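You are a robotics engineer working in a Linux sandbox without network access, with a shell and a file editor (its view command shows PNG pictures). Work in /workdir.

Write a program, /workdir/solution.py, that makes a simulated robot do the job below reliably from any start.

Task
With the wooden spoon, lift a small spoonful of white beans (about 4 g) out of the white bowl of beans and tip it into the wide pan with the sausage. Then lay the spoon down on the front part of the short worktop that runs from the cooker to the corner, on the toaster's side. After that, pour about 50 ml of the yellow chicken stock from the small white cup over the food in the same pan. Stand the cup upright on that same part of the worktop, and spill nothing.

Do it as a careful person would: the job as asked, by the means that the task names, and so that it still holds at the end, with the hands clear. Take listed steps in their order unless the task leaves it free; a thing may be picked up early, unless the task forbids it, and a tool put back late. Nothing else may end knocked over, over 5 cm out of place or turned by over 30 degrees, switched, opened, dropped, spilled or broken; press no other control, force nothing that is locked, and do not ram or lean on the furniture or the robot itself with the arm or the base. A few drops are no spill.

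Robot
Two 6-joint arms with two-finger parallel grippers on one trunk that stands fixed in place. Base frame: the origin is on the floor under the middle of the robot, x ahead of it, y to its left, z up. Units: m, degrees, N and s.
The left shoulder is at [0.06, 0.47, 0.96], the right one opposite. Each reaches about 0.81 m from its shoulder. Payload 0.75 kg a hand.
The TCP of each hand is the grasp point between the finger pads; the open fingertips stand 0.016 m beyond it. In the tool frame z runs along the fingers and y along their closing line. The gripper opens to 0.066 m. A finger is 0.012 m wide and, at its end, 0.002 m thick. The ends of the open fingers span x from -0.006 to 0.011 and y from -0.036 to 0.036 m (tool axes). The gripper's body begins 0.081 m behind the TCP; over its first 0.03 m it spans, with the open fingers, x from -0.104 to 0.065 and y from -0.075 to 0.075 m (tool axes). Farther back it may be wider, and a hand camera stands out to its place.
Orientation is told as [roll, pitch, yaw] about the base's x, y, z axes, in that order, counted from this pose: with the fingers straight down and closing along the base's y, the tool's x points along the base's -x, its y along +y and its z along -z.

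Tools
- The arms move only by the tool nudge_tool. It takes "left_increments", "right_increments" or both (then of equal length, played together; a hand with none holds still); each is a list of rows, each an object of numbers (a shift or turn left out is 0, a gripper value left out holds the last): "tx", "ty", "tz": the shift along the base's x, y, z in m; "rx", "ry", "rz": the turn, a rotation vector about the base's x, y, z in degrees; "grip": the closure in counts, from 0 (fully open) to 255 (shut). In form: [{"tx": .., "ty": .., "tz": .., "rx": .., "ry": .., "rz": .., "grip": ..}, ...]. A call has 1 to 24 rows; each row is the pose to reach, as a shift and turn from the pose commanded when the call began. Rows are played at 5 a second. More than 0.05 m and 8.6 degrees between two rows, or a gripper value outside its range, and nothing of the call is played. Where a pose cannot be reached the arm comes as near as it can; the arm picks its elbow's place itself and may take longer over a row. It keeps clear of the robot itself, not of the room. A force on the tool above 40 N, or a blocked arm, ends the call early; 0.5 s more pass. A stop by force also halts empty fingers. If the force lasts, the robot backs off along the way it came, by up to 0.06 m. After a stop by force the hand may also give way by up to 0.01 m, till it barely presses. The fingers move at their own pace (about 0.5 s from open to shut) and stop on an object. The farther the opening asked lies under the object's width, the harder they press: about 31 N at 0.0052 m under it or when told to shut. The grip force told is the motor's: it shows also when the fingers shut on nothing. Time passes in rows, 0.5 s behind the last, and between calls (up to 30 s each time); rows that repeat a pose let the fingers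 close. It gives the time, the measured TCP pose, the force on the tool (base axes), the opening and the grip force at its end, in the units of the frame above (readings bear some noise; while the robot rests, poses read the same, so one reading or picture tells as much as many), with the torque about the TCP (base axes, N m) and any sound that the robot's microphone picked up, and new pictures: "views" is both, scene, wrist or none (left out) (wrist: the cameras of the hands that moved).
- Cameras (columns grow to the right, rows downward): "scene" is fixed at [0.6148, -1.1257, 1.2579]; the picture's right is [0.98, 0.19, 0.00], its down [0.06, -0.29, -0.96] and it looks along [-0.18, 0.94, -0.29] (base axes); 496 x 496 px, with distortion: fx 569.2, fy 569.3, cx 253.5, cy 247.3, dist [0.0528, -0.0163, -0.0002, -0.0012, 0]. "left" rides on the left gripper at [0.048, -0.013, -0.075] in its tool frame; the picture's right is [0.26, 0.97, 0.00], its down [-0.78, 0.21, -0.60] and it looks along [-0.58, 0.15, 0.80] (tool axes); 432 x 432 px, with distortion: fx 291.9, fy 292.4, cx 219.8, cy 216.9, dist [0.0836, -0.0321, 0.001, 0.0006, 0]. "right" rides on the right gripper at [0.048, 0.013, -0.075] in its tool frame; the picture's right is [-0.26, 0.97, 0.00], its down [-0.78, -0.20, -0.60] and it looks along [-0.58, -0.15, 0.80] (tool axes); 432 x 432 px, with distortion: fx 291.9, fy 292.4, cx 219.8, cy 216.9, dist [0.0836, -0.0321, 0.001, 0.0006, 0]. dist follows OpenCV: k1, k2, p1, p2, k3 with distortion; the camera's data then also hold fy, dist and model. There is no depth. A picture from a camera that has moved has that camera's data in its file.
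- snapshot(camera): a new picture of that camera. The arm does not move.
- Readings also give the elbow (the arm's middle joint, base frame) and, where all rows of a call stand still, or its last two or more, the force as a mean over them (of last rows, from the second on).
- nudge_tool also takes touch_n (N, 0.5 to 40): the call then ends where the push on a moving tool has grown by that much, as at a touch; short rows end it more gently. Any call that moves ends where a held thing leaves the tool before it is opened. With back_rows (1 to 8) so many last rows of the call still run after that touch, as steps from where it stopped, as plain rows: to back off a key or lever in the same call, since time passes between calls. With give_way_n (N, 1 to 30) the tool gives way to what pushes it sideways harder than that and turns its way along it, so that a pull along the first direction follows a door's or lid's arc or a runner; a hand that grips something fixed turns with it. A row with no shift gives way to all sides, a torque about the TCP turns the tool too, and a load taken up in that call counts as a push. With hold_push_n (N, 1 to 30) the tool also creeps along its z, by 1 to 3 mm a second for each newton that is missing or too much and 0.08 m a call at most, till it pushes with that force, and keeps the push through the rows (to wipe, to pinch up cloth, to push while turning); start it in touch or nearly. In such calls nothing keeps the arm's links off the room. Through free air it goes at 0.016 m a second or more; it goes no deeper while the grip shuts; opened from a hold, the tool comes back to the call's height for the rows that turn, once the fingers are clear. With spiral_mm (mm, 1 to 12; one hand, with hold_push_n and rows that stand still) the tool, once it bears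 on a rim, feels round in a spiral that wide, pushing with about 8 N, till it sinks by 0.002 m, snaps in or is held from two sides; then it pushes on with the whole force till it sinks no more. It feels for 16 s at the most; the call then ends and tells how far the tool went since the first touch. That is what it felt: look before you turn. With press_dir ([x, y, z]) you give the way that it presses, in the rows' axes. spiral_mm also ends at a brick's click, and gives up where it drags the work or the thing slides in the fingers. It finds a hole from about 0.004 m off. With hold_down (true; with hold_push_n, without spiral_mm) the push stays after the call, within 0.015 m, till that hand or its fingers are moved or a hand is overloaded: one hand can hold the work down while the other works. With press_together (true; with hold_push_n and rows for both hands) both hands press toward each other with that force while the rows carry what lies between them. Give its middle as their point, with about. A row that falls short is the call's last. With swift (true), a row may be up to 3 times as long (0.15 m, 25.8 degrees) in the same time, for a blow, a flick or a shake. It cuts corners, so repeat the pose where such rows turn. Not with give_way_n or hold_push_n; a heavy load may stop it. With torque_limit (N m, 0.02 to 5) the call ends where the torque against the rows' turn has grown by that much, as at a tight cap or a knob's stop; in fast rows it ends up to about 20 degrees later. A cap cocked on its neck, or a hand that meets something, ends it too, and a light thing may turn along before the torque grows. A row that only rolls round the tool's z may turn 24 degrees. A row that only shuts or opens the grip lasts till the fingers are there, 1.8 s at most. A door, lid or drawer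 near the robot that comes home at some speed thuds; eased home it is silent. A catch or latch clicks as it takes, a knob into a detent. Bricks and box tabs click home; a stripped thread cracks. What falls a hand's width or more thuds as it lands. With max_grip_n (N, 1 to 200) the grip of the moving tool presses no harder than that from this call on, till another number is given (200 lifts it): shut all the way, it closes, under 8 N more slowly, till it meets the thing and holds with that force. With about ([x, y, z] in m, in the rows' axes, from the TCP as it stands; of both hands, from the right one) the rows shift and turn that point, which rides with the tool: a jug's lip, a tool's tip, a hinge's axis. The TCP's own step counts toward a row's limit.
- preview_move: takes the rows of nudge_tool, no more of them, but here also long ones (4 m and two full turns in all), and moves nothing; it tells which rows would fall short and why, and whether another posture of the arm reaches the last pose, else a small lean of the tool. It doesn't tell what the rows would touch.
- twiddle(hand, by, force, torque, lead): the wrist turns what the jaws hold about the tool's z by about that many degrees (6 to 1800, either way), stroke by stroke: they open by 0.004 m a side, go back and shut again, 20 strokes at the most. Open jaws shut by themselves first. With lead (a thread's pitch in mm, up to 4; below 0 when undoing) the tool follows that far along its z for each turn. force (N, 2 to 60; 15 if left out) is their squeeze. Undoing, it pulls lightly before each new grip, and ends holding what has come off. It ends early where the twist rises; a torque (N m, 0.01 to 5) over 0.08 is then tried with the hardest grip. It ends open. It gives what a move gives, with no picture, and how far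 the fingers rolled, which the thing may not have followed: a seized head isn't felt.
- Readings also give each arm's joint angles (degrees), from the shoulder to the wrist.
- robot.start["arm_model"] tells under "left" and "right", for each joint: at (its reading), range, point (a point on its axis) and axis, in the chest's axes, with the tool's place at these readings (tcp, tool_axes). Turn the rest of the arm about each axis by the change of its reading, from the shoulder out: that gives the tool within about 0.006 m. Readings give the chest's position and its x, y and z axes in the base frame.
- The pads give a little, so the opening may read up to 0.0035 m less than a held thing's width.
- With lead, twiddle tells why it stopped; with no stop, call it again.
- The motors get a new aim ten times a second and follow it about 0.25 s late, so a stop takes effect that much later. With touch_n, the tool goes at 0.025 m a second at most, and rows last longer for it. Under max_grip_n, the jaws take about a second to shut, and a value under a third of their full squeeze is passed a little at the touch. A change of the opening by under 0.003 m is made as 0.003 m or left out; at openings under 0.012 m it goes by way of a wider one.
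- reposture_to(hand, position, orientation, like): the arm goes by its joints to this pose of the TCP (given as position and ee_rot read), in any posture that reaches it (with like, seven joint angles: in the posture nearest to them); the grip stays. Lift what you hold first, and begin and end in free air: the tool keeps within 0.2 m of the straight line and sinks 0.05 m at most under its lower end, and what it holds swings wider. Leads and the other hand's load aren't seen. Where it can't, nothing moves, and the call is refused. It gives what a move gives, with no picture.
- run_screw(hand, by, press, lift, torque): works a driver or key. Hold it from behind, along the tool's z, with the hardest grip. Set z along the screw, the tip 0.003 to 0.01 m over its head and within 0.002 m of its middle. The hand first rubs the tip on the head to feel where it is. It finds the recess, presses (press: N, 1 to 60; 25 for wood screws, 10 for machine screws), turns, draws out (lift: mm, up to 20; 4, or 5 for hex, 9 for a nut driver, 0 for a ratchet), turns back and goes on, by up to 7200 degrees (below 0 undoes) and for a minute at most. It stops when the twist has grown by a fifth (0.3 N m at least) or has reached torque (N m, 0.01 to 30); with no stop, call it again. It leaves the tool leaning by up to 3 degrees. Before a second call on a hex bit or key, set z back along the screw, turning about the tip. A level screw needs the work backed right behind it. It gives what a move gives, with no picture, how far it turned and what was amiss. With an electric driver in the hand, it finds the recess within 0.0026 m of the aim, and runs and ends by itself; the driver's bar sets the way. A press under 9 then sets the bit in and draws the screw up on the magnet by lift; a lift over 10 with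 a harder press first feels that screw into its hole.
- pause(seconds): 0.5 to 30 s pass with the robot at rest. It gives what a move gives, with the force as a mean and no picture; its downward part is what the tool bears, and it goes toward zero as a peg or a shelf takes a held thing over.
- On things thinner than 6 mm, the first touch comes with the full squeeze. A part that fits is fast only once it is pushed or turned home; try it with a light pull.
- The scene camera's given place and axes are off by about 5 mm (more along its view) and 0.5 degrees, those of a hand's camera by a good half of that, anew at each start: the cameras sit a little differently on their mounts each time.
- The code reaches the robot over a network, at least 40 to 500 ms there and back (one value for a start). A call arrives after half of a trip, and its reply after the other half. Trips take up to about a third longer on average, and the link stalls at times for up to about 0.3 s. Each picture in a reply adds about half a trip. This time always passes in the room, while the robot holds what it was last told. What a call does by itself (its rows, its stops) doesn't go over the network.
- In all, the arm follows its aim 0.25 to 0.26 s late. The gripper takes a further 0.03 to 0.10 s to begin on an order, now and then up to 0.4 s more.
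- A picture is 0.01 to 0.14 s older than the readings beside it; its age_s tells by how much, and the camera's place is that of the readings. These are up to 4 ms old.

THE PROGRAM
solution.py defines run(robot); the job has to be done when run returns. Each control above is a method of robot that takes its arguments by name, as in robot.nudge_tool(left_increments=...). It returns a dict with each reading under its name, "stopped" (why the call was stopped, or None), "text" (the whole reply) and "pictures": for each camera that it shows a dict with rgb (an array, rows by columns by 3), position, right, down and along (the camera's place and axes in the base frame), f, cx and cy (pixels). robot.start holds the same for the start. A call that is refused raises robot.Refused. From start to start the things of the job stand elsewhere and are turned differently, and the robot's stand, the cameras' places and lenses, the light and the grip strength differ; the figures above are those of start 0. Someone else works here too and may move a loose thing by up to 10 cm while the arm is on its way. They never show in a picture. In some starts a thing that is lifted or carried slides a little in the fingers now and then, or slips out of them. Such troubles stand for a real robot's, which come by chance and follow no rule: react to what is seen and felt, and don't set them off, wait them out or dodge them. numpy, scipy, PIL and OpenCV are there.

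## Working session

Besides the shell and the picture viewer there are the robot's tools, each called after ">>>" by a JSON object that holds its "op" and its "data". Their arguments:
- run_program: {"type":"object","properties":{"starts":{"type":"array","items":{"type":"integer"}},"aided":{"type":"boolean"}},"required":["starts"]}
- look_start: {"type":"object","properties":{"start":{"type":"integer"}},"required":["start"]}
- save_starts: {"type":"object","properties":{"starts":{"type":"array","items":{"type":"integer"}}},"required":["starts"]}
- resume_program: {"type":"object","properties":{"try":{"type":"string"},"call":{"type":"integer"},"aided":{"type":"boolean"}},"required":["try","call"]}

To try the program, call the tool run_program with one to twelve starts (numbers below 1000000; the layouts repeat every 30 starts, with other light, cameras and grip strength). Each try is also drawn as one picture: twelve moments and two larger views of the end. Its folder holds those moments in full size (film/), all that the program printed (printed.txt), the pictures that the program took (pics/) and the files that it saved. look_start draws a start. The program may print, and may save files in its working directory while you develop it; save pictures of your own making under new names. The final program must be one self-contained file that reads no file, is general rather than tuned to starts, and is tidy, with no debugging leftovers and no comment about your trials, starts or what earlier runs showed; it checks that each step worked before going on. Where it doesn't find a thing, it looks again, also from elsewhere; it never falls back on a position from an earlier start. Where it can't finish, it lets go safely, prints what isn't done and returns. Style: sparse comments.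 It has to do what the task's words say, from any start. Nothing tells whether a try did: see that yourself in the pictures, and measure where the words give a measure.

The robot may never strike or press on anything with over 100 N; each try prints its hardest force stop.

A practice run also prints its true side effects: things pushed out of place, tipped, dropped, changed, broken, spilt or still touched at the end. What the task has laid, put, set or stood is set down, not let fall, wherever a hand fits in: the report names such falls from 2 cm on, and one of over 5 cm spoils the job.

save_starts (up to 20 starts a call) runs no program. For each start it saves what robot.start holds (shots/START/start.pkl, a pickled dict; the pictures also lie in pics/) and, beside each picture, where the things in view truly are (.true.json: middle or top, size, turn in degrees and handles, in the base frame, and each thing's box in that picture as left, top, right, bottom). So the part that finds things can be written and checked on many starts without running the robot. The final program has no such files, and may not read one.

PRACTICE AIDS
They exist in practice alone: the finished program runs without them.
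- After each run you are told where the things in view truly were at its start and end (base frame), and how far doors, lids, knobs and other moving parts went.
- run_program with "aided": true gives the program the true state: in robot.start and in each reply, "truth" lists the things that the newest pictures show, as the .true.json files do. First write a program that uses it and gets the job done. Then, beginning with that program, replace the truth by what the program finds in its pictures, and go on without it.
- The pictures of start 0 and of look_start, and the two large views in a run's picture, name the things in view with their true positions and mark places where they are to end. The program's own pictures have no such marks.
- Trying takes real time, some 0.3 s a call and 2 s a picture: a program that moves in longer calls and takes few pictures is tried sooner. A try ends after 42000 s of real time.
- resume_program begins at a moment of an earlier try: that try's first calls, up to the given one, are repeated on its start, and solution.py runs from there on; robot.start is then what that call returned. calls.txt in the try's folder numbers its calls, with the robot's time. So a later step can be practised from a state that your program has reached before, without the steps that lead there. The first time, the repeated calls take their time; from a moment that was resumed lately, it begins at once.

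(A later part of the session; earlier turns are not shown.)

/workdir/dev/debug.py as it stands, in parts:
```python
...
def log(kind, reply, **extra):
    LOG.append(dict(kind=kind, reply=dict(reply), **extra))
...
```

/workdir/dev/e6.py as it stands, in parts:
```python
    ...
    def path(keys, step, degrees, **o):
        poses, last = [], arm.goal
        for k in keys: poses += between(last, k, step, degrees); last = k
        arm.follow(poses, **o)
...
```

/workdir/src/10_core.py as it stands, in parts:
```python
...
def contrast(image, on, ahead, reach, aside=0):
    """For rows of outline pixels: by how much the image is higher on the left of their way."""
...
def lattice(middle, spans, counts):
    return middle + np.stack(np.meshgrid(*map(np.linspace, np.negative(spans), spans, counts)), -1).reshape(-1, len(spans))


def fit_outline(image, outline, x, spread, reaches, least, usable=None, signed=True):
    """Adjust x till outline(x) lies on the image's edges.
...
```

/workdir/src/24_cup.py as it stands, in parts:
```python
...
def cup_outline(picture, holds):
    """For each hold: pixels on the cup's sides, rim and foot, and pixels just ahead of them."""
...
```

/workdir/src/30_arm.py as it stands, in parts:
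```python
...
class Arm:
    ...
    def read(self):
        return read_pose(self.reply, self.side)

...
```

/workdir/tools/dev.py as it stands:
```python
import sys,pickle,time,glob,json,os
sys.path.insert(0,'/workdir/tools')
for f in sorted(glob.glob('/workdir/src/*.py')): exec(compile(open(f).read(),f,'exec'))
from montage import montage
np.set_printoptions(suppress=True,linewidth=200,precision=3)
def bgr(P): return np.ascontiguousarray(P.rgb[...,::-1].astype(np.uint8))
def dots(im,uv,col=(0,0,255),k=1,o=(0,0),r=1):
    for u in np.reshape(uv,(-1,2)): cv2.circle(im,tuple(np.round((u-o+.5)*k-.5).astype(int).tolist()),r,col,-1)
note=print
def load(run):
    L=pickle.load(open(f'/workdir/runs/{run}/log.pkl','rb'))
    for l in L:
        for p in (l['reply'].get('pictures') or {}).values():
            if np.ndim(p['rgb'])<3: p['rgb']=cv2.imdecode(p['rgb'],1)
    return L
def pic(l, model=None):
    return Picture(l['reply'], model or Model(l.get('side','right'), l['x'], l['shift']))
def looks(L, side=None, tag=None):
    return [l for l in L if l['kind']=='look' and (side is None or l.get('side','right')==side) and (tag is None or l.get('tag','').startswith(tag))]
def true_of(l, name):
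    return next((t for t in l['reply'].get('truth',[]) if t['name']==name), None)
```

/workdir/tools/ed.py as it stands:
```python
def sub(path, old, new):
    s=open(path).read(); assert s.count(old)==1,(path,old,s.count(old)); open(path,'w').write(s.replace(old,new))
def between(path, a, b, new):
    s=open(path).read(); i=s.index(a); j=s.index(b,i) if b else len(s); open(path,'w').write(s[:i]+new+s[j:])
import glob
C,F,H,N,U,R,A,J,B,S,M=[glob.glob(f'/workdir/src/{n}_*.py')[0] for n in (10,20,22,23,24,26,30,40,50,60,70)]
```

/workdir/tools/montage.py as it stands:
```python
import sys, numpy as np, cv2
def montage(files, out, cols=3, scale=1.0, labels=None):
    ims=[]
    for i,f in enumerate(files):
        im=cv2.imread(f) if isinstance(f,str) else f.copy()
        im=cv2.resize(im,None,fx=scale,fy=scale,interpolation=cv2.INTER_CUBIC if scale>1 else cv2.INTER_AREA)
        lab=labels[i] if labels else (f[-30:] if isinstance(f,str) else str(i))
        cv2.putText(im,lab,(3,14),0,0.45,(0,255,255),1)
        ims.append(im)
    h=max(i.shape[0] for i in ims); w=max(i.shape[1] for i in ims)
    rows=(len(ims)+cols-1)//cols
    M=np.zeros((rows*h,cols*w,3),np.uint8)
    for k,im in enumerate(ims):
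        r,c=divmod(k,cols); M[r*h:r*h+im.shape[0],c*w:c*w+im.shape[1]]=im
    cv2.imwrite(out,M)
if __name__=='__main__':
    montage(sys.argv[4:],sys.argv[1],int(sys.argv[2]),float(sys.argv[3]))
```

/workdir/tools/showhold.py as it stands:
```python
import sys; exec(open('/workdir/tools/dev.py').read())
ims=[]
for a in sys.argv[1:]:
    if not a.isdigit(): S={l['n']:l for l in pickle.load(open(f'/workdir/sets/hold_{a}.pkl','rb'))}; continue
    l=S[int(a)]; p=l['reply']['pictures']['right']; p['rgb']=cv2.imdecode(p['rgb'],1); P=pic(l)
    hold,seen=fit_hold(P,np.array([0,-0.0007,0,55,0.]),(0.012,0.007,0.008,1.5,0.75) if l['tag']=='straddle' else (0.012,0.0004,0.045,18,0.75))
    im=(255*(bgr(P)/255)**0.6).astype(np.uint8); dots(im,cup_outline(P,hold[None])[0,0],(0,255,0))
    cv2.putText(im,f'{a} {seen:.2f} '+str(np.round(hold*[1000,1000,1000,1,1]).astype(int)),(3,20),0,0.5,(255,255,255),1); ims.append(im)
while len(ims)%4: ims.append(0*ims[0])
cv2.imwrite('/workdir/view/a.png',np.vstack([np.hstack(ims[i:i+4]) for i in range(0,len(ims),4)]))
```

View /workdir/view/a.png

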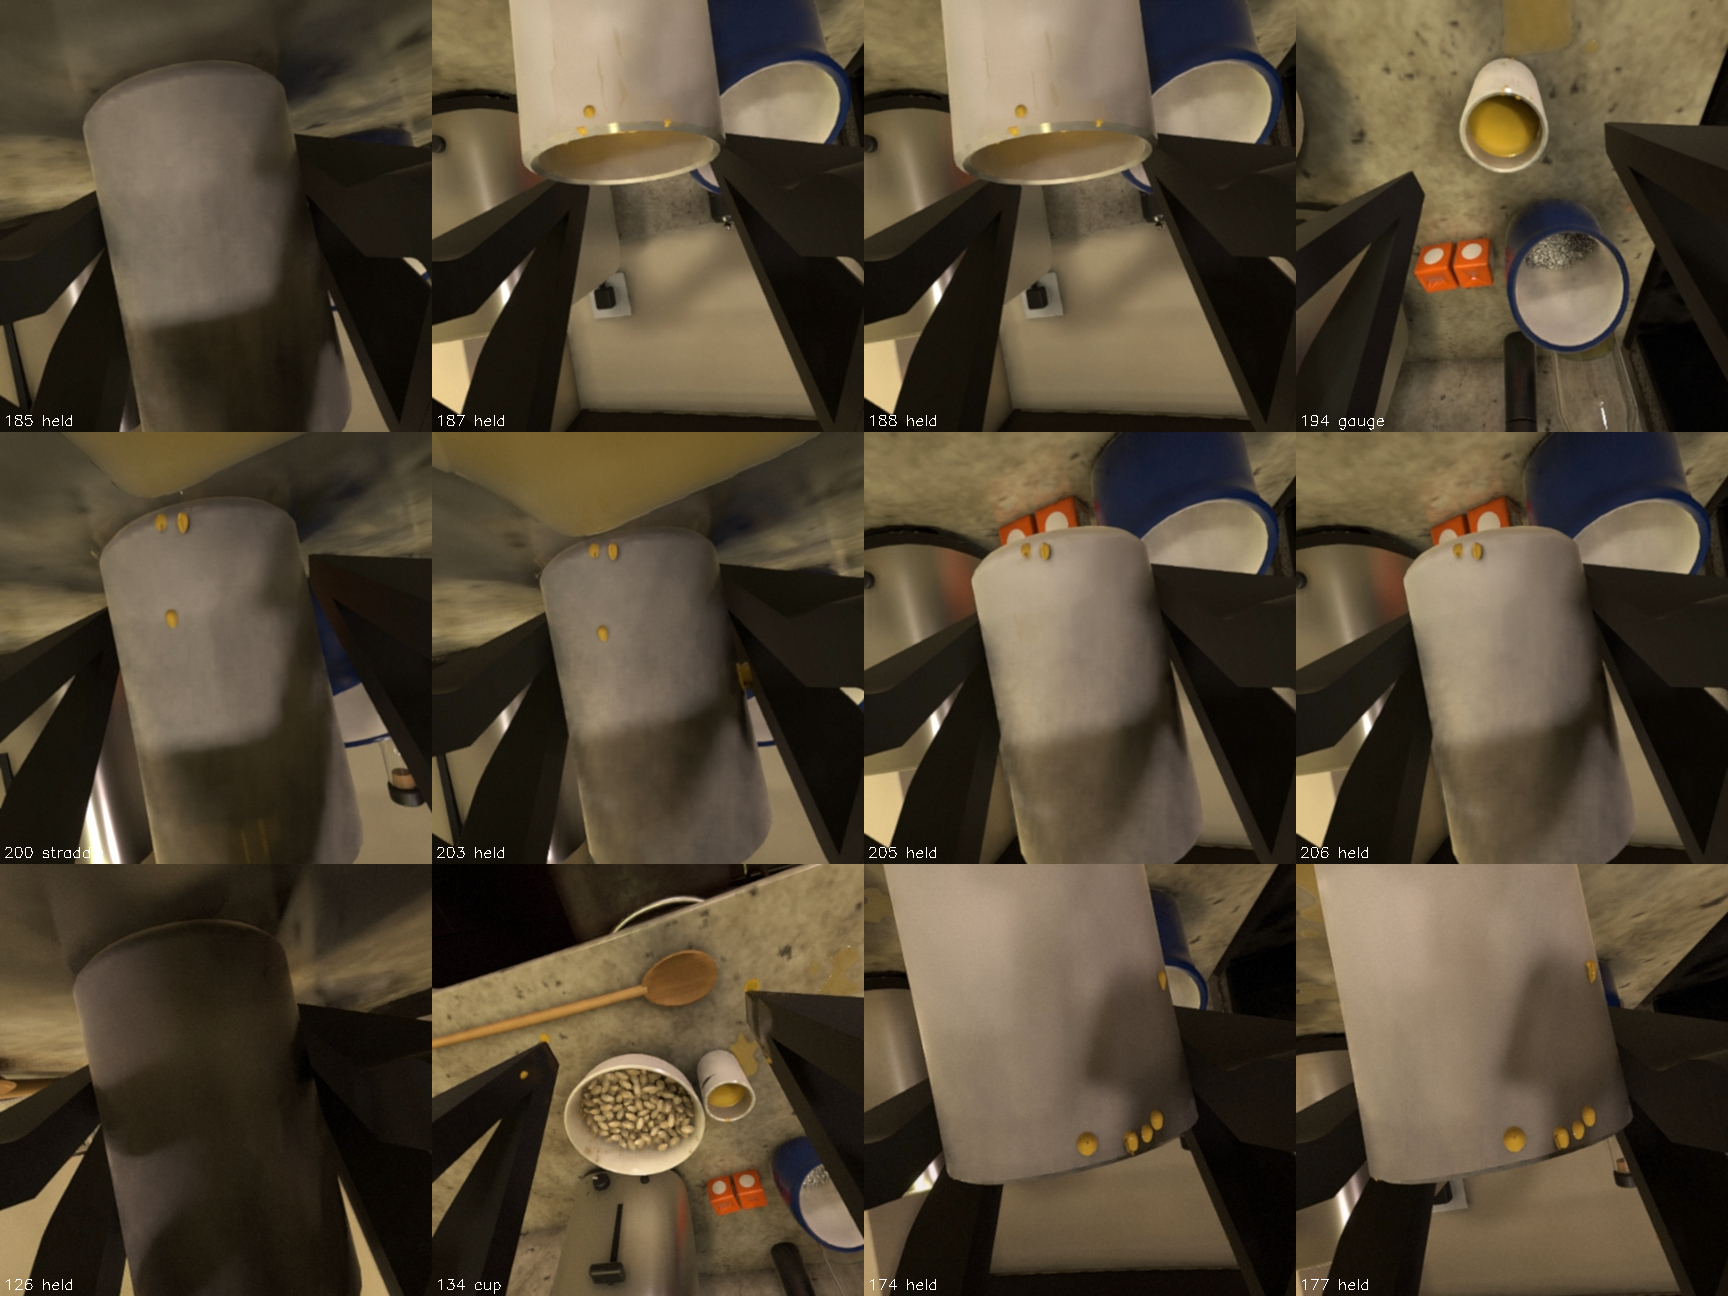

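```bash
cd /workdir && cat > tools/slides.py <<'EOF'
import sys,re,glob,os
import numpy as np
n_l=0
for run in [r for a in sys.argv[1:] for r in sorted(glob.glob(f'/workdir/runs/{a}*'))]:
    if not os.path.exists(run+'/notes.txt'): continue
    last=None; k=0; out=[]; ph=''
    for l in open(run+'/notes.txt'):
        if not l.startswith('['): continue
        b=l[l.index(']')+2:].strip()
        if b.startswith('HOLD'): k=0; ph=''; n_l+=1; out.append('|')
        elif b.startswith('straddle'): last=None
        elif b.startswith('PLAN'): ph='P'; k=0
        elif b.startswith('stopped:') and last is not None and 'left the' in b: out.append(f'OUT{ph}{k+1}({b[20:27]})')
        elif b.startswith('hold ['):
            v=np.array([float(x) for x in re.findall(r'-?\d+\.?\d*(?:e-?\d+)?',b)]); k+=1
            if len(v)<6: continue
            if last is not None and (abs(v-last)[[0,2,3]]>[0.004,0.004,4]).any(): out.append(f'{ph}{k}:({(v-last)[0]*1000:.0f},{(v-last)[2]*1000:.0f},{(v-last)[3]:.0f}deg,{v[5]:.2f})')
            last=v
    if any(o!='|' for o in out): print(os.path.basename(run),' '.join(out))
print(n_l,'lifts')
EOF
python3 tools/slides.py 01 02 03
```

```text
015_start2 OUTP1(row 6 ()
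016_start0 P1:(10,7,-17deg,0.25) OUTP2(row 19 )
016_start14 OUTP1(row 7 ()
016_start3 P1:(8,8,-11deg,0.33) OUTP2(row 1 ()
016_start4 P4:(-1,1,-6deg,0.60)
026_start0 OUT2(row 7 ()
026_start14 P1:(-3,-5,-3deg,0.59) P2:(-0,5,1deg,0.57)
026_start3 OUT2(row 7 ()
026_start7 P4:(-4,-1,2deg,0.51)
028_start0 2:(0,-6,-1deg,0.60) 3:(2,-5,-2deg,0.46) 4:(-2,9,4deg,0.62) 8:(4,-10,-13deg,0.45) 9:(8,5,-5deg,0.47) 10:(-12,6,15deg,0.56)
028_start3 2:(-4,-37,-2deg,0.55)
028_start31 2:(-4,2,-10deg,0.54) 9:(1,-8,4deg,0.53) 10:(-2,-8,-7deg,0.40) P2:(16,-3,3deg,0.40) P3:(-16,18,9deg,0.54)
028_start45 2:(-2,3,5deg,0.69) 3:(2,-3,-5deg,0.50) 4:(-1,3,4deg,0.65)
028_start46 3:(13,-14,-9deg,0.55) 4:(-2,10,2deg,0.45) 5:(3,-6,-1deg,0.64) 6:(-5,-3,5deg,0.64) 7:(2,2,-5deg,0.59) 9:(6,3,-2deg,0.36) 10:(-2,-0,-6deg,0.41) 11:(-0,2,6deg,0.41) 13:(12,-7,-28deg,0.40) 14:(1,-2,23deg,0.64) 15:(10,-8,-14deg,0.56) 16:(12,4,-6deg,0.42) 17:(-13,10,19deg,0.39) 18:(8,-5,-13deg,0.36) 21:(-5,-1,1deg,0.56) 22:(-4,0,-10deg,0.47) 24:(9,2,14deg,0.38) 25:(-8,1,-15deg,0.46) 26:(4,-0,10deg,0.55) 28:(7,-4,13deg,0.44) 29:(-5,2,-14deg,0.56) 30:(7,-3,9deg,0.68) 31:(-10,3,-11deg,0.55) 32:(0,-12,-1deg,0.62) 33:(0,-3,-13deg,0.50) 35:(10,10,3deg,0.59)
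028_start53 2:(2,-2,5deg,0.51)
028_start58 3:(0,-6,1deg,0.69) P2:(-1,6,-2deg,0.62) P3:(8,-7,-13deg,0.46) P4:(-7,6,15deg,0.68)
028_start9 OUT2(row 7 () 4:(0,-6,-1deg,0.66) 5:(-0,4,-0deg,0.62) P2:(-1,-0,-5deg,0.56) P3:(4,-2,-12deg,0.51) P4:(-3,3,14deg,0.60)
029_start0 | P2:(-5,-0,3deg,0.51)
029_start45 | | 2:(0,-17,4deg,0.57) 3:(-0,16,-2deg,0.70)
029_start67 | 2:(2,-14,-3deg,0.55) 3:(-1,13,2deg,0.69)
029_start85 | P3:(1,-1,4deg,0.69)
029_start9 | 1:(-1,-20,-0deg,0.68) |
030_start120 | P3:(1,-13,2deg,0.57) P4:(-0,13,-0deg,0.57)
030_start121 | | 2:(-6,0,-0deg,0.49)
030_start122 | P4:(-5,-0,1deg,0.57)
030_start135 | | 2:(-0,-13,2deg,0.53) P1:(-0,12,1deg,0.69)
030_start136 | 1:(-4,-1,5deg,0.61)
030_start148 | 2:(-5,-0,4deg,0.69)
031_start123 | 2:(-6,-5,1deg,0.45) 3:(6,5,-1deg,0.70) P3:(-1,-11,0deg,0.54) P4:(2,10,-1deg,0.70)
031_start124 | P1:(1,-13,-0deg,0.68) P2:(-1,12,-1deg,0.70)
031_start125 | P3:(1,-5,-0deg,0.50) P4:(-2,6,-4deg,0.42)
031_start126 | P3:(1,-8,-0deg,0.60) P4:(-1,9,-1deg,0.54)
031_start128 | P3:(1,-12,-4deg,0.44) P4:(-2,12,4deg,0.71)
031_start132 | 1:(-3,-41,7deg,0.20) 2:(-1,86,-5deg,0.21) P1:(-4,-66,7deg,0.17) P2:(3,5,-7deg,0.23) P3:(-5,-4,11deg,0.26) P4:(12,12,-25deg,0.24) P5:(-8,-3,9deg,0.25)
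031_start143 | P3:(-2,-5,2deg,0.57) P4:(-6,4,4deg,0.53)
032_start132 | 1:(-4,-15,-12deg,0.32) | 1:(1,-15,0deg,0.35) 2:(-0,14,-1deg,0.55) | 1:(-2,-13,-0deg,0.88)
032_start137 | | 1:(2,-1,-5deg,0.81) P3:(-1,-20,1deg,0.62) P4:(6,15,9deg,0.43)
032_start139 | P4:(-4,-1,3deg,0.93)
032_start141 | OUT1(row 19 ) | 4:(-0,1,7deg,0.73) | 1:(-7,-32,-1deg,0.88) |
032_start142 | P4:(-4,-2,4deg,0.88)
032_start147 | 1:(-1,-19,-2deg,0.83)
51 lifts
```

```bash
cd /workdir && cat tools/holdset.py tools/holdstat.py; python3 tools/holdset.py $(cd runs; ls -d 032*); python3 tools/showhold.py 032_start132 187 200 203 205 032_start137 $(grep -E '\] hold' runs/032_start137/notes.txt | tail -6 | head -4 | sed 's/\[\([0-9]*\)\].*/\1/'); grep -E '\] (hold|PLAN|   HOLD)' runs/032_start137/notes.txt | tail -10 | cut -c1-150
```

```text
exec(open('/workdir/tools/dev.py').read())
for run in sys.argv[1:]:
    L=pickle.load(open(f'/workdir/runs/{run}/log.pkl','rb')); S=[]; nh=0
    for i,l in enumerate(L):
        if l.get('tag') in('hover','straddle','held','gauge'):
            nh+=l['tag']=='hover'
            if l['tag']=='hover' and nh>8: continue
            l=dict(l,n=i,true=true_of(l,'small white cup')); l['reply']={k:v for k,v in l['reply'].items() if k not in('truth','text')}; S.append(l)
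    pickle.dump(S,open(f'/workdir/sets/hold_{run}.pkl','wb')); print(run,len(S),end='; ')
exec(open('/workdir/tools/dev.py').read())
import multiprocessing as mp
cv2.setNumThreads(1); note=lambda *a:None
def one(f):
    out=[]
    for l in pickle.load(open(f,'rb')):
        if l['tag'] not in('straddle','held'): continue
        p=l['reply']['pictures']['right']; p['rgb']=cv2.imdecode(p['rgb'],1); P=pic(l); lean=np.degrees(np.arccos(-P.hand[1][2,2])); t=time.time()
        if l['tag']=='straddle': h,g=fit_hold(P,np.array([0,0,(lean-55)*0.0003,lean,0]),(0.012,0.007,0.008,1.5,0.75)); first=True; continue
        elif first: h,g=fit_hold(P,h*[1,0,1,1,0],(0.006,0.0024,0.005,3,1.5)); first=False; h0=h
        else: h,g=fit_hold(P,h0,SPANS)
        out.append((os.path.basename(f)[6:-4].replace('_start','.'),l['n'],g,time.time()-t,*((h-h0)*[1000,1000,1000,1,1])))
    return out
SPANS=(0.012,0.0004,0.048,18,0.75); exec(sys.argv[1])
with mp.Pool(2) as pool: R=sum(pool.map(one,sorted(glob.glob('/workdir/sets/hold_029*')+glob.glob('/workdir/sets/hold_03*')),1),[])
A=np.array([r[2:] for r in R]); print(len(A),'seen',np.percentile(A[:,0],[4,10,50]).round(2),'t',np.percentile(A[:,1],[50,100]).round(2),'dev90',np.percentile(abs(A[:,2:]),90,axis=0).round(1))
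print('; '.join(f'{r[0]}:{r[1]} g{r[2]:.2f} x{r[4]:.0f} z{r[6]:.0f} a{r[7]:.0f}' for r in R if (r[0]!='31.132' or r[1]==134) if r[2]<0.55 or abs(r[4])>8 or abs(r[6])>4 or abs(r[7])>5))
032_start124 12; 032_start132 25; 032_start134 12; 032_start137 19; 032_start138 12; 032_start139 12; 032_start140 12; 032_start141 32; 032_start142 12; 032_start144 12; 032_start146 12; 032_start147 12; [227] hold [-0.002  -0.001  -0.0031 40.5247 -0.1884] 0.8275862068965517
[243] hold [-0.0015 -0.0008  0.0022 60.047  -0.3836] 0.6101694915254238
[243]    HOLD [-0.0015 -0.0008  0.001  55.1551  0.    ]
[245] hold [ 0.     -0.0009  0.0016 55.3534 -0.2355] 0.8135593220338984
[249] hold [-0.0032 -0.0005  0.001  57.7053 -0.4108] 0.8947368421052632
[249] PLAN final 70.14800411399658 off 0.0 heading -10.0 [np.float64(1.018), np.float64(1.007), np.float64(0.996)]
[252] hold [-0.0027 -0.0009  0.001  58.6439 -0.137 ] 0.8793103448275862
[255] hold [-0.0027 -0.0007  0.0008 57.3017 -0.3415] 1.0
[258] hold [-0.0037 -0.0006 -0.0189 58.7915  0.0597] 0.6190476190476191
[260] hold [ 0.0025 -0.0012 -0.0035 68.144   1.0385] 0.4264705882352941
```

View /workdir/view/a.png

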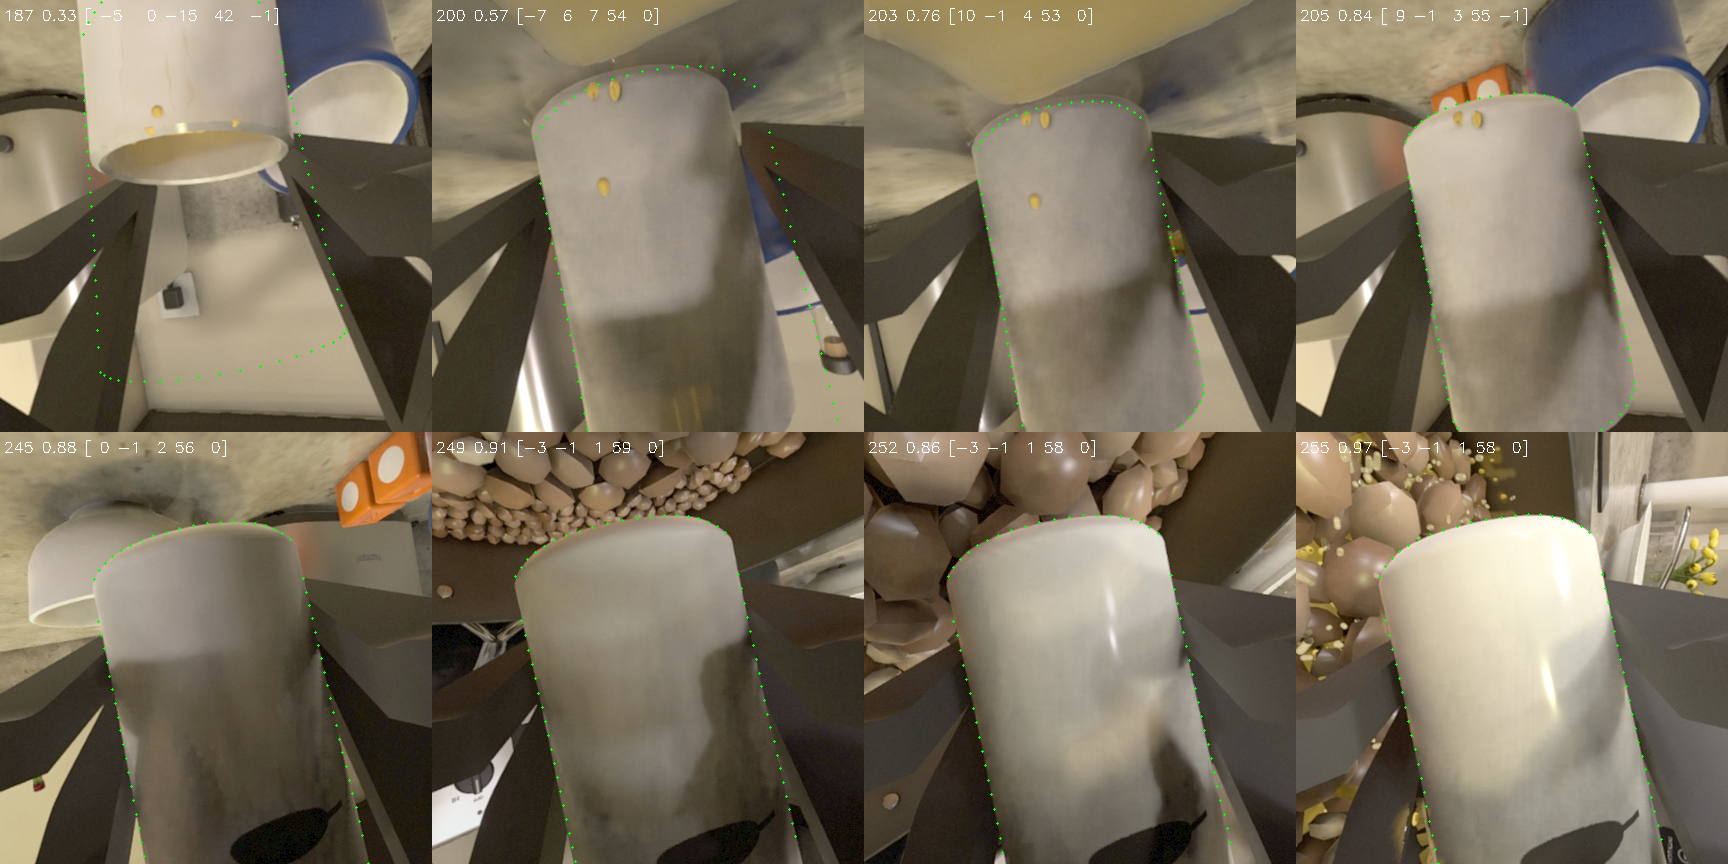

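```bash
cd /workdir && python3 tools/showhold.py 032_start137 243 258 260 032_start141 174 177 154 032_start132 224 032_start147 $(grep -E '\] hold' runs/032_start147/notes.txt | sed -n 2p | sed 's/\[\([0-9]*\)\].*/\1/'); time OMP_NUM_THREADS=1 python3 tools/holdstat.py pass; sed -n '/^\[25[6-9]\]/p;/^\[26[0-9]\]/p' runs/032_start137/notes.txt | cut -c1-200
```

```text
392 seen [0.61 0.69 0.84] t [0.61 0.81] dev90 [5.2 0.5 2.7 3.2 0.8]
29.45:276 g0.59 x1 z-19 a1; 29.9:253 g0.73 x-1 z-20 a-1; 29.9:254 g0.73 x-1 z-20 a-1; 29.9:256 g0.90 x0 z-20 a0; 29.9:258 g0.85 x0 z-21 a-1; 29.9:259 g0.81 x0 z-21 a-1; 30.120:257 g0.52 x4 z-1 a0; 30.121:213 g0.66 x-6 z-1 a6; 30.122:126 g0.76 x-6 z-0 a6; 30.122:127 g0.76 x-6 z-0 a6; 30.136:122 g0.67 x-5 z-1 a5; 31.132:134 g0.90 x-2 z-38 a-2; 31.143:175 g0.61 x-8 z-1 a5; 32.132:187 g0.32 x-4 z-15 a-12; 32.132:188 g0.38 x-4 z-16 a-14; 32.132:203 g0.27 x0 z0 a0; 32.132:205 g0.36 x-12 z8 a5; 32.132:206 g0.38 x-12 z8 a6; 32.132:208 g0.24 x-12 z-29 a-15; 32.132:224 g0.88 x-2 z-13 a-0; 32.132:227 g0.89 x-3 z-13 a-0; 32.132:230 g0.85 x-3 z-13 a0; 32.132:233 g0.82 x-4 z-13 a-1; 32.132:236 g0.91 x-4 z-13 a-0; 32.132:238 g0.83 x-4 z-12 a-0; 32.132:240 g0.86 x-4 z-13 a-0; 32.137:258 g0.65 x-2 z-21 a-1; 32.141:154 g0.60 x-0 z-1 a5; 32.141:174 g0.88 x-7 z-32 a-1; 32.141:175 g0.92 x-7 z-32 a-1; 32.141:177 g0.87 x-10 z-32 a-3; 32.142:244 g0.74 x-8 z-2 a7; 32.142:246 g0.75 x-9 z-1 a6; 32.147:119 g0.83 x-1 z-19 a-2; 32.147:124 g0.89 x-1 z-20 a-1; 32.147:127 g0.82 x-1 z-20 a-1; 32.147:129 g0.72 x2 z-18 a-3; 32.147:132 g0.73 x-5 z-20 a-3; 32.147:134 g0.92 x-6 z-23 a-6; 32.147:136 g0.78 x-6 z-20 a-5
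[256]    err [1.8 0.2 1.8] [ 0.2 -0.  -0.5] [-10.5, -10.3, 0.6] 0.0419
[257]    err [ -2.5  -0.4 -22. ] [-2.4  1.5  0.7] [12.8, 21.0, -1.0] 0.0416
[258] hold [-0.0037 -0.0006 -0.0189 58.7915  0.0597] 0.6190476190476191
[258] stance 0.02 [ 0.474 -0.258  0.914] -56 [-0.0037 -0.0008 -0.0201 53.8996  0.    ]
[259]    err [-3.1 -2.  -0.6] [-0.5  2.  -0.2] [12.1, 11.7, -1.5] 0.0409
[260] hold [ 0.0025 -0.0012 -0.0035 68.144   1.0385] 0.4264705882352941
[261]    err [-2.  -3.   3.7] [ 0.2  0.4 -0.4] [1.7, 0.9, 4.7] 0.0409
[262]    err [-1.6 -1.8  0.2] [ 0.1  0.3 -0.2] [1.1, 1.1, 4.8] 0.0396
[263]    err [-1.6 -1.8  0.2] [ 0.1  0.3 -0.2] [-3.3, -3.7, -0.6] 0.0659
[264]    err [-1.3  2.   0.8] [-0.7 -0.6 -0.3] [1.0, 0.9, -7.4] 0.0659
[265]    err [ 4.1 -1.1  3.7] [ 0.2 -1.4 -0.6] [-13.4, -6.4, -7.7] 0.0659
[266] headroom 0.053 [ 0.4594 -0.2515  0.0521] 0.95
[266] GAUGE [ 0.4589 -0.2515  0.914 ] 1.0 0.052063593460633974
[266] RESULT 54.73651969735965
[267]    err [3.4 0.3 3.3] [ 0.6 -1.2 -0.2] [2.1, 1.2, 4.5] 0.0659
[268]    err [-2.5 -1.   0.9] [-0.4  0.4  0.6] [10.1, 5.6, 9.1] 0.0659
real	2m2.665s
user	3m37.883s
sys	0m21.273s
```

View /workdir/view/a.png

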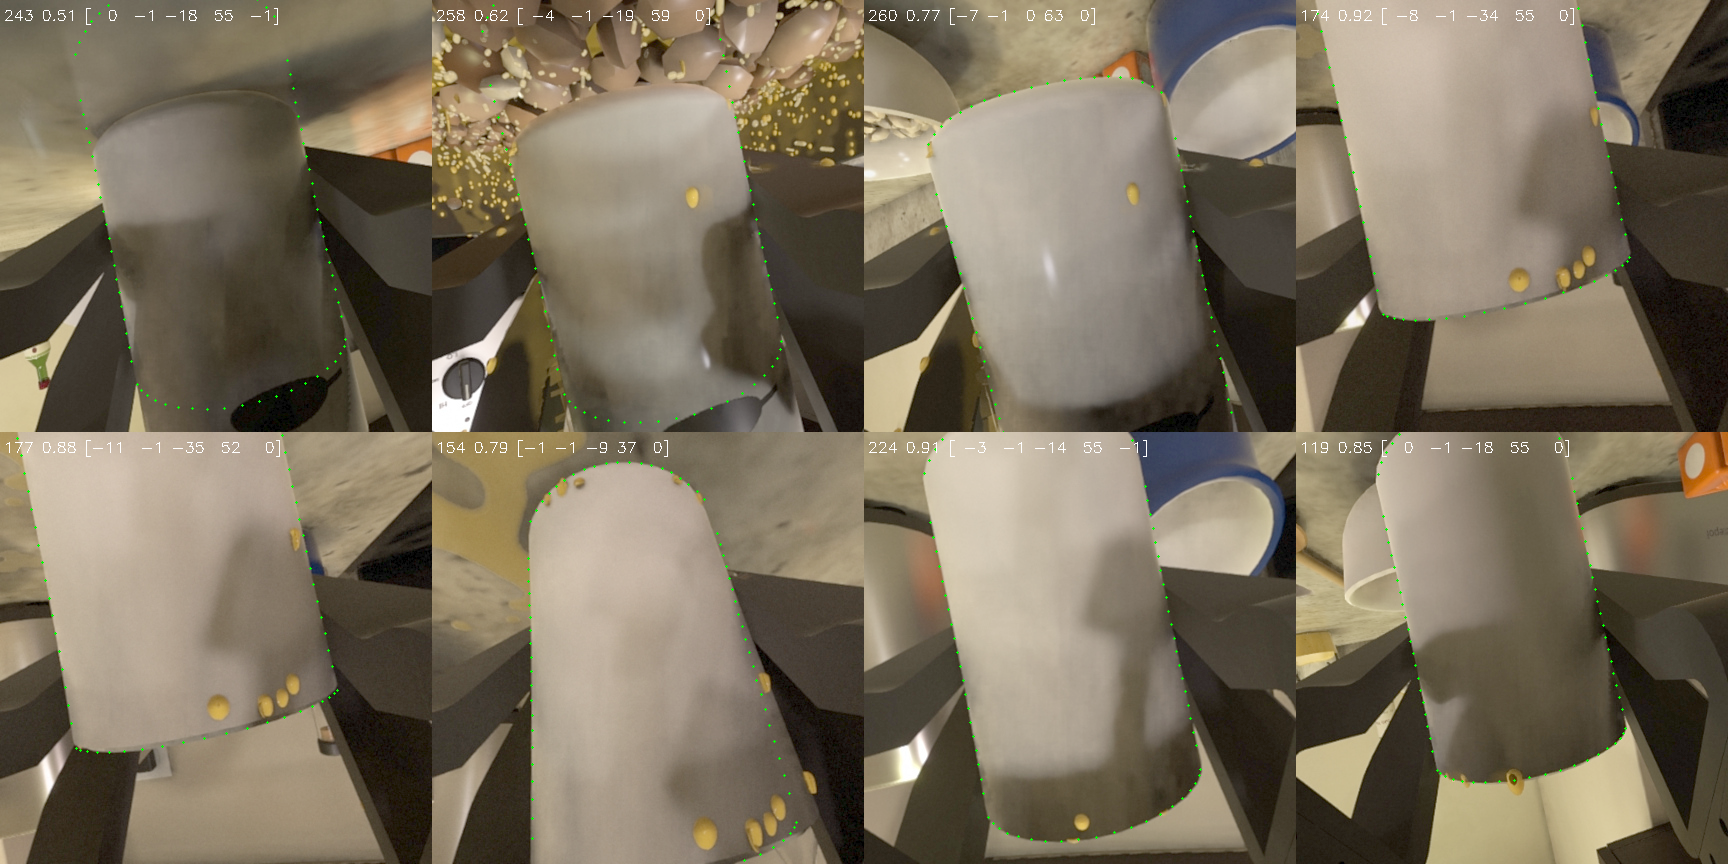

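```bash
cd /workdir && cat > /tmp/hs.py <<'EOF'
exec(open('/workdir/tools/dev.py').read())
import re
rows=[]
for run in sorted(glob.glob('/workdir/runs/032*')):
    w=None; prev=''
    for l in open(run+'/notes.txt'):
        b=l[l.index(']')+2:].strip() if ']' in l else ''
        if b.startswith('err'): w=float(b.split()[-1]) if float(b.split()[-1])<0.06 else w; prev=b
        if b.startswith('hold ['):
            v=[float(x) for x in re.findall(r'-?\d+\.?\d*(?:e-?\d+)?',b)]
            if v[5]>0.75: rows.append([w,*v]); 
            k+=1 if 'k' in dir() else 0
            if k==103: print(run[-3:],prev)
        if b.startswith('PLAN'): k=100
        if b.startswith('straddle'): k=0
A=np.array(rows); M=np.c_[np.ones(len(A)),A[:,1],A[:,3],A[:,4]-55]; c=np.linalg.lstsq(M,A[:,0],rcond=None)[0]; print(len(A),c*1000,np.percentile(abs(M@c-A[:,0]),[50,90,100])*1000)
print('y',np.percentile(A[:,2],[0,5,50,95,100])*1000,'roll',np.percentile(A[:,5],[0,5,50,95,100]))
EOF
python3 /tmp/hs.py; grep -h straddle runs/03[012]*/notes.txt | awk '{print}' | python3 -c "
import sys,re,numpy as np
A=np.array([[float(x) for x in re.findall(r'-?\d+\.?\d*(?:e-?\d+)?',l)][1:] for l in sys.stdin]); np.set_printoptions(suppress=True,precision=1)
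print(len(A)); print(np.sort(A[:,0]*1000)); print(np.sort(A[:,1]*1000)); print(np.sort(A[:,5]*100))"
```

```text
124 err [-0.2 -2.  -4.9] [-0.2  1.1 -0.4] [-8.2, -22.7, -6.9] 0.0425
132 err [ -1.3   3.1 -12.5] [-1.5  1.8  1.2] [1.7, 0.5, -8.5] 0.0419
134 err [  2.4   0.9 -12.4] [-0.3  0.9 -0.9] [9.7, 14.2, -1.5] 0.0416
137 err [ -2.5  -0.4 -22. ] [-2.4  1.5  0.7] [12.8, 21.0, -1.0] 0.0416
138 err [  5.5  -1.  -11.9] [-0.5  0.7 -0.9] [3.6, 2.6, -8.3] 0.0425
139 err [ -3.7   5.6 -19.5] [-1.9  2.1  2. ] [8.2, 12.2, -3.0] 0.0419
140 err [ 5.1 -0.6 -8.3] [-0.1  0.6 -0.9] [0.2, -1.8, -8.7] 0.0425
141 err [-3.3  5.  -6. ] [-0.5  1.2  1.8] [-4.1, -20.2, -7.6] 0.0428
142 err [ -0.8   0.1 -14.6] [-1.   1.   0.2] [2.1, 2.0, -8.7] 0.0414
144 err [  1.1   2.  -12.4] [-0.1  1.1 -0.1] [18.3, 24.3, 3.1] 0.0424
146 err [-0.8  0.4 -7.9] [-0.5  1.  -0.2] [-5.3, -16.2, -8.5] 0.0423
147 err [ 3.2 -0.2 -9.8] [-0.1  1.  -0.6] [17.6, 27.4, 3.1] 0.0428
95 [ 42.647 198.946 -21.843  -0.073] [0.099 0.283 0.518]
y [-1.6 -1.5 -1.  -0.4 -0.1] roll [-1.668 -1.071 -0.216  0.318  0.603]
39
[-7.3 -3.8 -3.5 -1.5 -1.5 -1.3 -1.1 -1.  -0.8 -0.8 -0.8 -0.6 -0.6 -0.5
 -0.4 -0.4 -0.2 -0.2 -0.1 -0.1 -0.1 -0.   0.1  0.1  0.1  0.5  0.5  0.6
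  0.7  0.9  1.   1.1  1.3  1.5  1.7  2.4  2.4  2.7  5.4]
[-2.8 -2.  -2.  -1.8 -1.5 -1.1 -0.9 -0.8 -0.7 -0.6 -0.4 -0.2 -0.1  0.2
  0.2  0.3  0.4  0.6  0.7  0.7  0.7  0.8  0.8  0.9  1.2  1.3  1.4  1.5
  1.5  1.5  1.6  1.9  2.   2.   2.3  2.3  2.4  2.9  6.3]
[43.8 47.5 52.5 54.4 56.2 57.5 58.8 61.3 62.3 62.5 65.6 66.2 66.2 67.5
 67.5 68.8 70.  70.  70.  72.5 72.5 73.8 75.  75.4 75.7 78.8 79.3 79.3
 82.3 85.  85.9 86.2 87.1 89.1 89.8 90.6 91.9 92.1 92.1]
```

```bash
cd /workdir && cat > /tmp/e.py <<'EOF'
exec(open('tools/ed.py').read())
between(U, "def fit_hold(", None, '''def wedged(hold, opening):
    """The fingers centre the cup and close in toward their tips, so the opening tells how far ahead it sits."""
    return np.r_[(opening - 0.04265 + 0.022 * hold[2]) / 0.2, -0.001, hold[2:]]


def fit_hold(picture, starts, spans):
    """How the cup sits in the fingers, within so much of one of the starts, and the share of its outline that was seen.

    The first start is the likeliest. Only sharp edges round a smooth face count, as the hand throws soft
    shadows and the food is full of edges.
    """
    image = np.log(cv2.GaussianBlur(picture.rgb[..., 1:].mean(2), (0, 0), 1.0) + 15)
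    sides, steps = np.arange(80) // 20 % 2 == 0, np.array([0.001, 0.0004, 0.0002, 1.5, 0.75])

    def in_view(pixels):
        return ((pixels > 6) & (pixels < len(image) - 7)).all(-1)

    def scores(holds, part):
        outline = cup_outline(picture, holds)[:, :, part]
        near, far = (cv2.blur(contrast(image, *outline, reach), (5, 1)) for reach in (2, 6))
        rough = sum(np.clip(np.abs(contrast(image, *outline, 2, aside)) - 0.06, 0, 0.1) for aside in (14, 22))
        sharp = np.clip(np.abs(near) - 0.5 * np.abs(far - near), 0, 0.1)
        fit_hold.parts = sharp, rough, in_view(outline[0]), near, far  #D
        return (sharp - rough).sum(1) - np.abs(holds - starts[0]) @ [10, 30, 8, 0.01, 0]

    def search(hold, span, part):
        holds = lattice(hold, span, 2 * np.round(span / steps).astype(int) + 1)
        return holds[scores(holds, part).argmax()]

    def refine(hold):
        hold, good = fit_outline(image, lambda v: cup_outline(picture, v[None])[:, 0], hold,
                                 np.array([0.001, 0.0005, 0.001, 1.5, 1]), (3,), 0.012, signed=False)
        fit_hold.good.append(good)  #D
        return hold, good.sum() / max(45, in_view(cup_outline(picture, hold[None])[0]).sum())

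    fit_hold.good = []  #D
    fits = [refine(starts[0])]
    for start in starts:
        hold = search(start, np.multiply(spans, [1, 1, 0, 1, 1]), sides)
        fits.append(refine(search(hold, np.array([0.001, 0, spans[2], 1.5, 0]), ~sides)))
    fit_hold.fits = fits  #D
    return fits[scores(np.array([hold for hold, _ in fits]), slice(None)).argmax()]
''')
EOF
python3 /tmp/e.py; cat > tools/holdcand.py <<'EOF'
exec(open('/workdir/tools/dev.py').read())
import multiprocessing as mp
cv2.setNumThreads(1); note=lambda *a:None
def one(f):
    out=[]
    for l in pickle.load(open(f,'rb')):
        if l['tag'] not in('straddle','held'): continue
        name=os.path.basename(f)[6:-4].replace('_start','.')
        if name=='31.132' and l['n']>134: continue
        p=l['reply']['pictures']['right']; p['rgb']=cv2.imdecode(p['rgb'],1); P=pic(l); t=time.time()
        if l['tag']=='straddle': lean=np.degrees(np.arccos(-P.hand[1][2,2])); h0=np.array([0,0,(lean-55)*0.0003,lean,0]); continue
        if P.width<0.03: continue
        starts=[wedged(np.r_[0,0,z,h0[3:]],P.width) for z in (h0[2],*np.arange(-0.048,0.007,0.009))]
        fit_hold(P,starts,(0.002,0.0004,0.005,21,0.75))
        H=np.array([h for h,_ in fit_hold.fits])
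        out.append(dict(name=name,n=l['n'],h0=starts[0],H=H,seen=np.array([g for _,g in fit_hold.fits]),good=np.array(fit_hold.good),parts=fit_hold.parts,t=time.time()-t,outline=cup_outline(P,H),rgb=p['rgb']))
    return out
with mp.Pool(2) as pool: R=sum(pool.map(one,sorted(glob.glob('/workdir/sets/hold_029*')+glob.glob('/workdir/sets/hold_03*')),1),[])
pickle.dump(R,open('/tmp/cand.pkl','wb')); print(len(R),np.median([r['t'] for r in R]))
EOF
time OMP_NUM_THREADS=1 python3 tools/holdcand.py
```

```text
385 0.6443302631378174
real	2m7.009s
user	3m48.233s
sys	0m21.032s
```

```bash
cd /workdir && cat > /tmp/pick.py <<'EOF'
exec(open('/workdir/tools/dev.py').read())
R=pickle.load(open('/tmp/cand.pkl','rb'))
def slide(r):
    n=r['n']
    return {'29.9':-0.02*(253<=n<=259),'31.132':-0.038*(n==134),'32.132':-0.045*(187<=n<=188)-0.013*(n>=224)+0.003*(203<=n<=208),'32.141':-0.033*(174<=n<=177),'32.147':-0.019*(n>=119)}.get(r['name'],0)
for r in R:
    r['ok']=abs(r['H'][:,2]-r['h0'][2]-slide(r))<0.0055
    r['bad']=abs(r['H'][:,2]-r['h0'][2]-slide(r))>0.007
print('no true cand',[(r['name'],r['n']) for r in R if not r['ok'].any()])
def ev(f,show=False):
    m=[]
    for r in R:
        if not r['ok'].any() or not r['bad'].any(): continue
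        s=f(r); m.append((round(float(s[r['ok']].max()-s[r['bad']].max()),2),r['name'],r['n'],round(r['H'][s.argmax(),2]*1000),round(float(r['seen'][s.argmax()]),2)))
    m.sort(); a=np.array([x[0] for x in m])
    return f'wrong {(a<0).sum()} p2 {np.percentile(a,2):.2f} p10 {np.percentile(a,10):.2f} med {np.median(a):.2f}'+(' '+str(m[:7]) if show else '')
for miss in (0,0.02,0.04,0.06):
    for kr in (0.5,1,2):
      for kg in (0,0.05):
        def f(r):
            sharp,rough,vis,near,far=r['parts']
            return (sharp-kr*rough-miss*vis+kg*r['good']).sum(1)-abs(r['H']-r['h0'])@[10,30,8,0.01,0]
        print(miss,kr,kg,ev(f,kr==1 and miss in(0,0.04)))
EOF
python3 /tmp/pick.py
```

```text
no true cand [('32.132', 187), ('32.132', 188)]
0 0.5 0 wrong 18 p2 -0.32 p10 0.43 med 1.61
0 0.5 0.05 wrong 16 p2 -0.44 p10 0.60 med 2.14
0 1 0 wrong 17 p2 -0.14 p10 0.58 med 1.70 [(-0.98, '30.135', 216, -16, 0.61), (-0.95, '30.135', 215, -16, 0.61), (-0.84, '30.135', 239, -16, 0.59), (-0.34, '30.136', 127, 8, 0.44), (-0.33, '32.137', 227, -17, 0.5), (-0.27, '29.45', 254, -18, 0.56), (-0.25, '30.121', 171, -28, 0.39)]
0 1 0.05 wrong 13 p2 -0.21 p10 0.82 med 2.29 [(-1.38, '30.135', 216, -16, 0.61), (-1.25, '30.135', 215, -16, 0.61), (-0.89, '30.135', 239, -16, 0.59), (-0.56, '30.135', 248, -16, 0.74), (-0.5, '30.121', 171, -16, 0.49), (-0.48, '32.137', 227, -17, 0.5), (-0.29, '29.10', 187, -7, 0.64)]
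0 2 0 wrong 24 p2 -0.56 p10 0.36 med 1.92
0 2 0.05 wrong 12 p2 -0.19 p10 0.75 med 2.49
0.02 0.5 0 wrong 15 p2 -0.15 p10 0.50 med 1.76
0.02 0.5 0.05 wrong 14 p2 -0.26 p10 0.80 med 2.32
0.02 1 0 wrong 10 p2 -0.14 p10 0.71 med 1.82
0.02 1 0.05 wrong 9 p2 -0.05 p10 0.86 med 2.45
0.02 2 0 wrong 21 p2 -0.61 p10 0.38 med 1.98
0.02 2 0.05 wrong 9 p2 -0.22 p10 0.75 med 2.57
0.04 0.5 0 wrong 13 p2 -0.19 p10 0.56 med 1.90
0.04 0.5 0.05 wrong 12 p2 -0.11 p10 0.80 med 2.48
0.04 1 0 wrong 11 p2 -0.33 p10 0.71 med 1.92 [(-0.69, '30.121', 171, -28, 0.39), (-0.63, '30.135', 215, -16, 0.61), (-0.51, '31.125', 143, 7, 0.47), (-0.5, '30.136', 127, -9, 0.58), (-0.47, '30.135', 216, -16, 0.61), (-0.4, '30.135', 239, -16, 0.59), (-0.39, '31.125', 142, 7, 0.45)]
0.04 1 0.05 wrong 8 p2 0.00 p10 0.89 med 2.57 [(-0.97, '30.135', 216, -16, 0.61), (-0.93, '30.135', 215, -16, 0.61), (-0.45, '30.135', 239, -16, 0.59), (-0.45, '30.136', 127, -9, 0.58), (-0.44, '30.121', 171, -28, 0.39), (-0.26, '30.136', 126, -10, 0.58), (-0.2, '30.135', 248, -16, 0.74)]
0.04 2 0 wrong 22 p2 -0.56 p10 0.48 med 2.01
0.04 2 0.05 wrong 10 p2 -0.14 p10 0.82 med 2.66
0.06 0.5 0 wrong 16 p2 -0.22 p10 0.55 med 1.97
0.06 0.5 0.05 wrong 11 p2 -0.08 p10 0.85 med 2.60
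0.06 1 0 wrong 13 p2 -0.26 p10 0.69 med 2.04
0.06 1 0.05 wrong 10 p2 -0.04 p10 0.97 med 2.68
0.06 2 0 wrong 27 p2 -0.58 p10 0.37 med 2.08
0.06 2 0.05 wrong 12 p2 -0.25 p10 0.84 med 2.76
```

```bash
cd /workdir && sed -i '/^for miss in/,$d' /tmp/pick.py && cat > /tmp/p2.py <<'EOF'
exec(open('/tmp/pick.py').read())
ims=[]
for name,n in [('30.135',216),('30.135',239),('30.136',127),('30.121',171),('32.137',227),('29.45',254),('31.125',143),('32.132',187)]:
    r=next(r for r in R if (r['name'],r['n'])==(name,n)); sharp,rough,vis,near,far=r['parts']
    s=(sharp-rough-0.04*vis+0.05*r['good']).sum(1)-abs(r['H']-r['h0'])@[10,30,8,0.01,0]
    im=(255*(np.ascontiguousarray(r['rgb'][...,::-1])/255)**0.6).astype(np.uint8)
    i,j=np.where(r['ok'],s,-99).argmax(),np.where(r['bad'],s,-99).argmax()
    if n==187: i=2; print(r['H'][:5]*[1000,1000,1000,1,1],r['seen'][:5])
    dots(im,r['outline'][0,i],(0,255,0)); dots(im,r['outline'][0,j],(0,0,255))
    cv2.putText(im,f"{name} {n} {r['seen'][i]:.2f} {r['seen'][j]:.2f} "+str(np.round(r['H'][i]*[1000,1000,1000,1,1]).astype(int)),(3,20),0,0.5,(255,255,255),1); ims.append(im)
cv2.imwrite('/workdir/view/a.png',np.vstack([np.hstack(ims[i:i+4]) for i in range(0,len(ims),4)]))
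EOF
python3 /tmp/p2.py
```

```text
no true cand [('32.132', 187), ('32.132', 188)]
[[  2.599  -1.101  -0.687  54.2     1.063]
 [  3.707  -1.542  -0.609  55.982   1.436]
 [ -1.806  -1.653 -52.166  41.902  -1.407]
 [ -1.551  -1.146 -35.921  42.866  -0.233]
 [ -0.846  -1.283 -25.291  45.478  -0.683]] [0.258 0.235 0.761 0.569 0.417]
```

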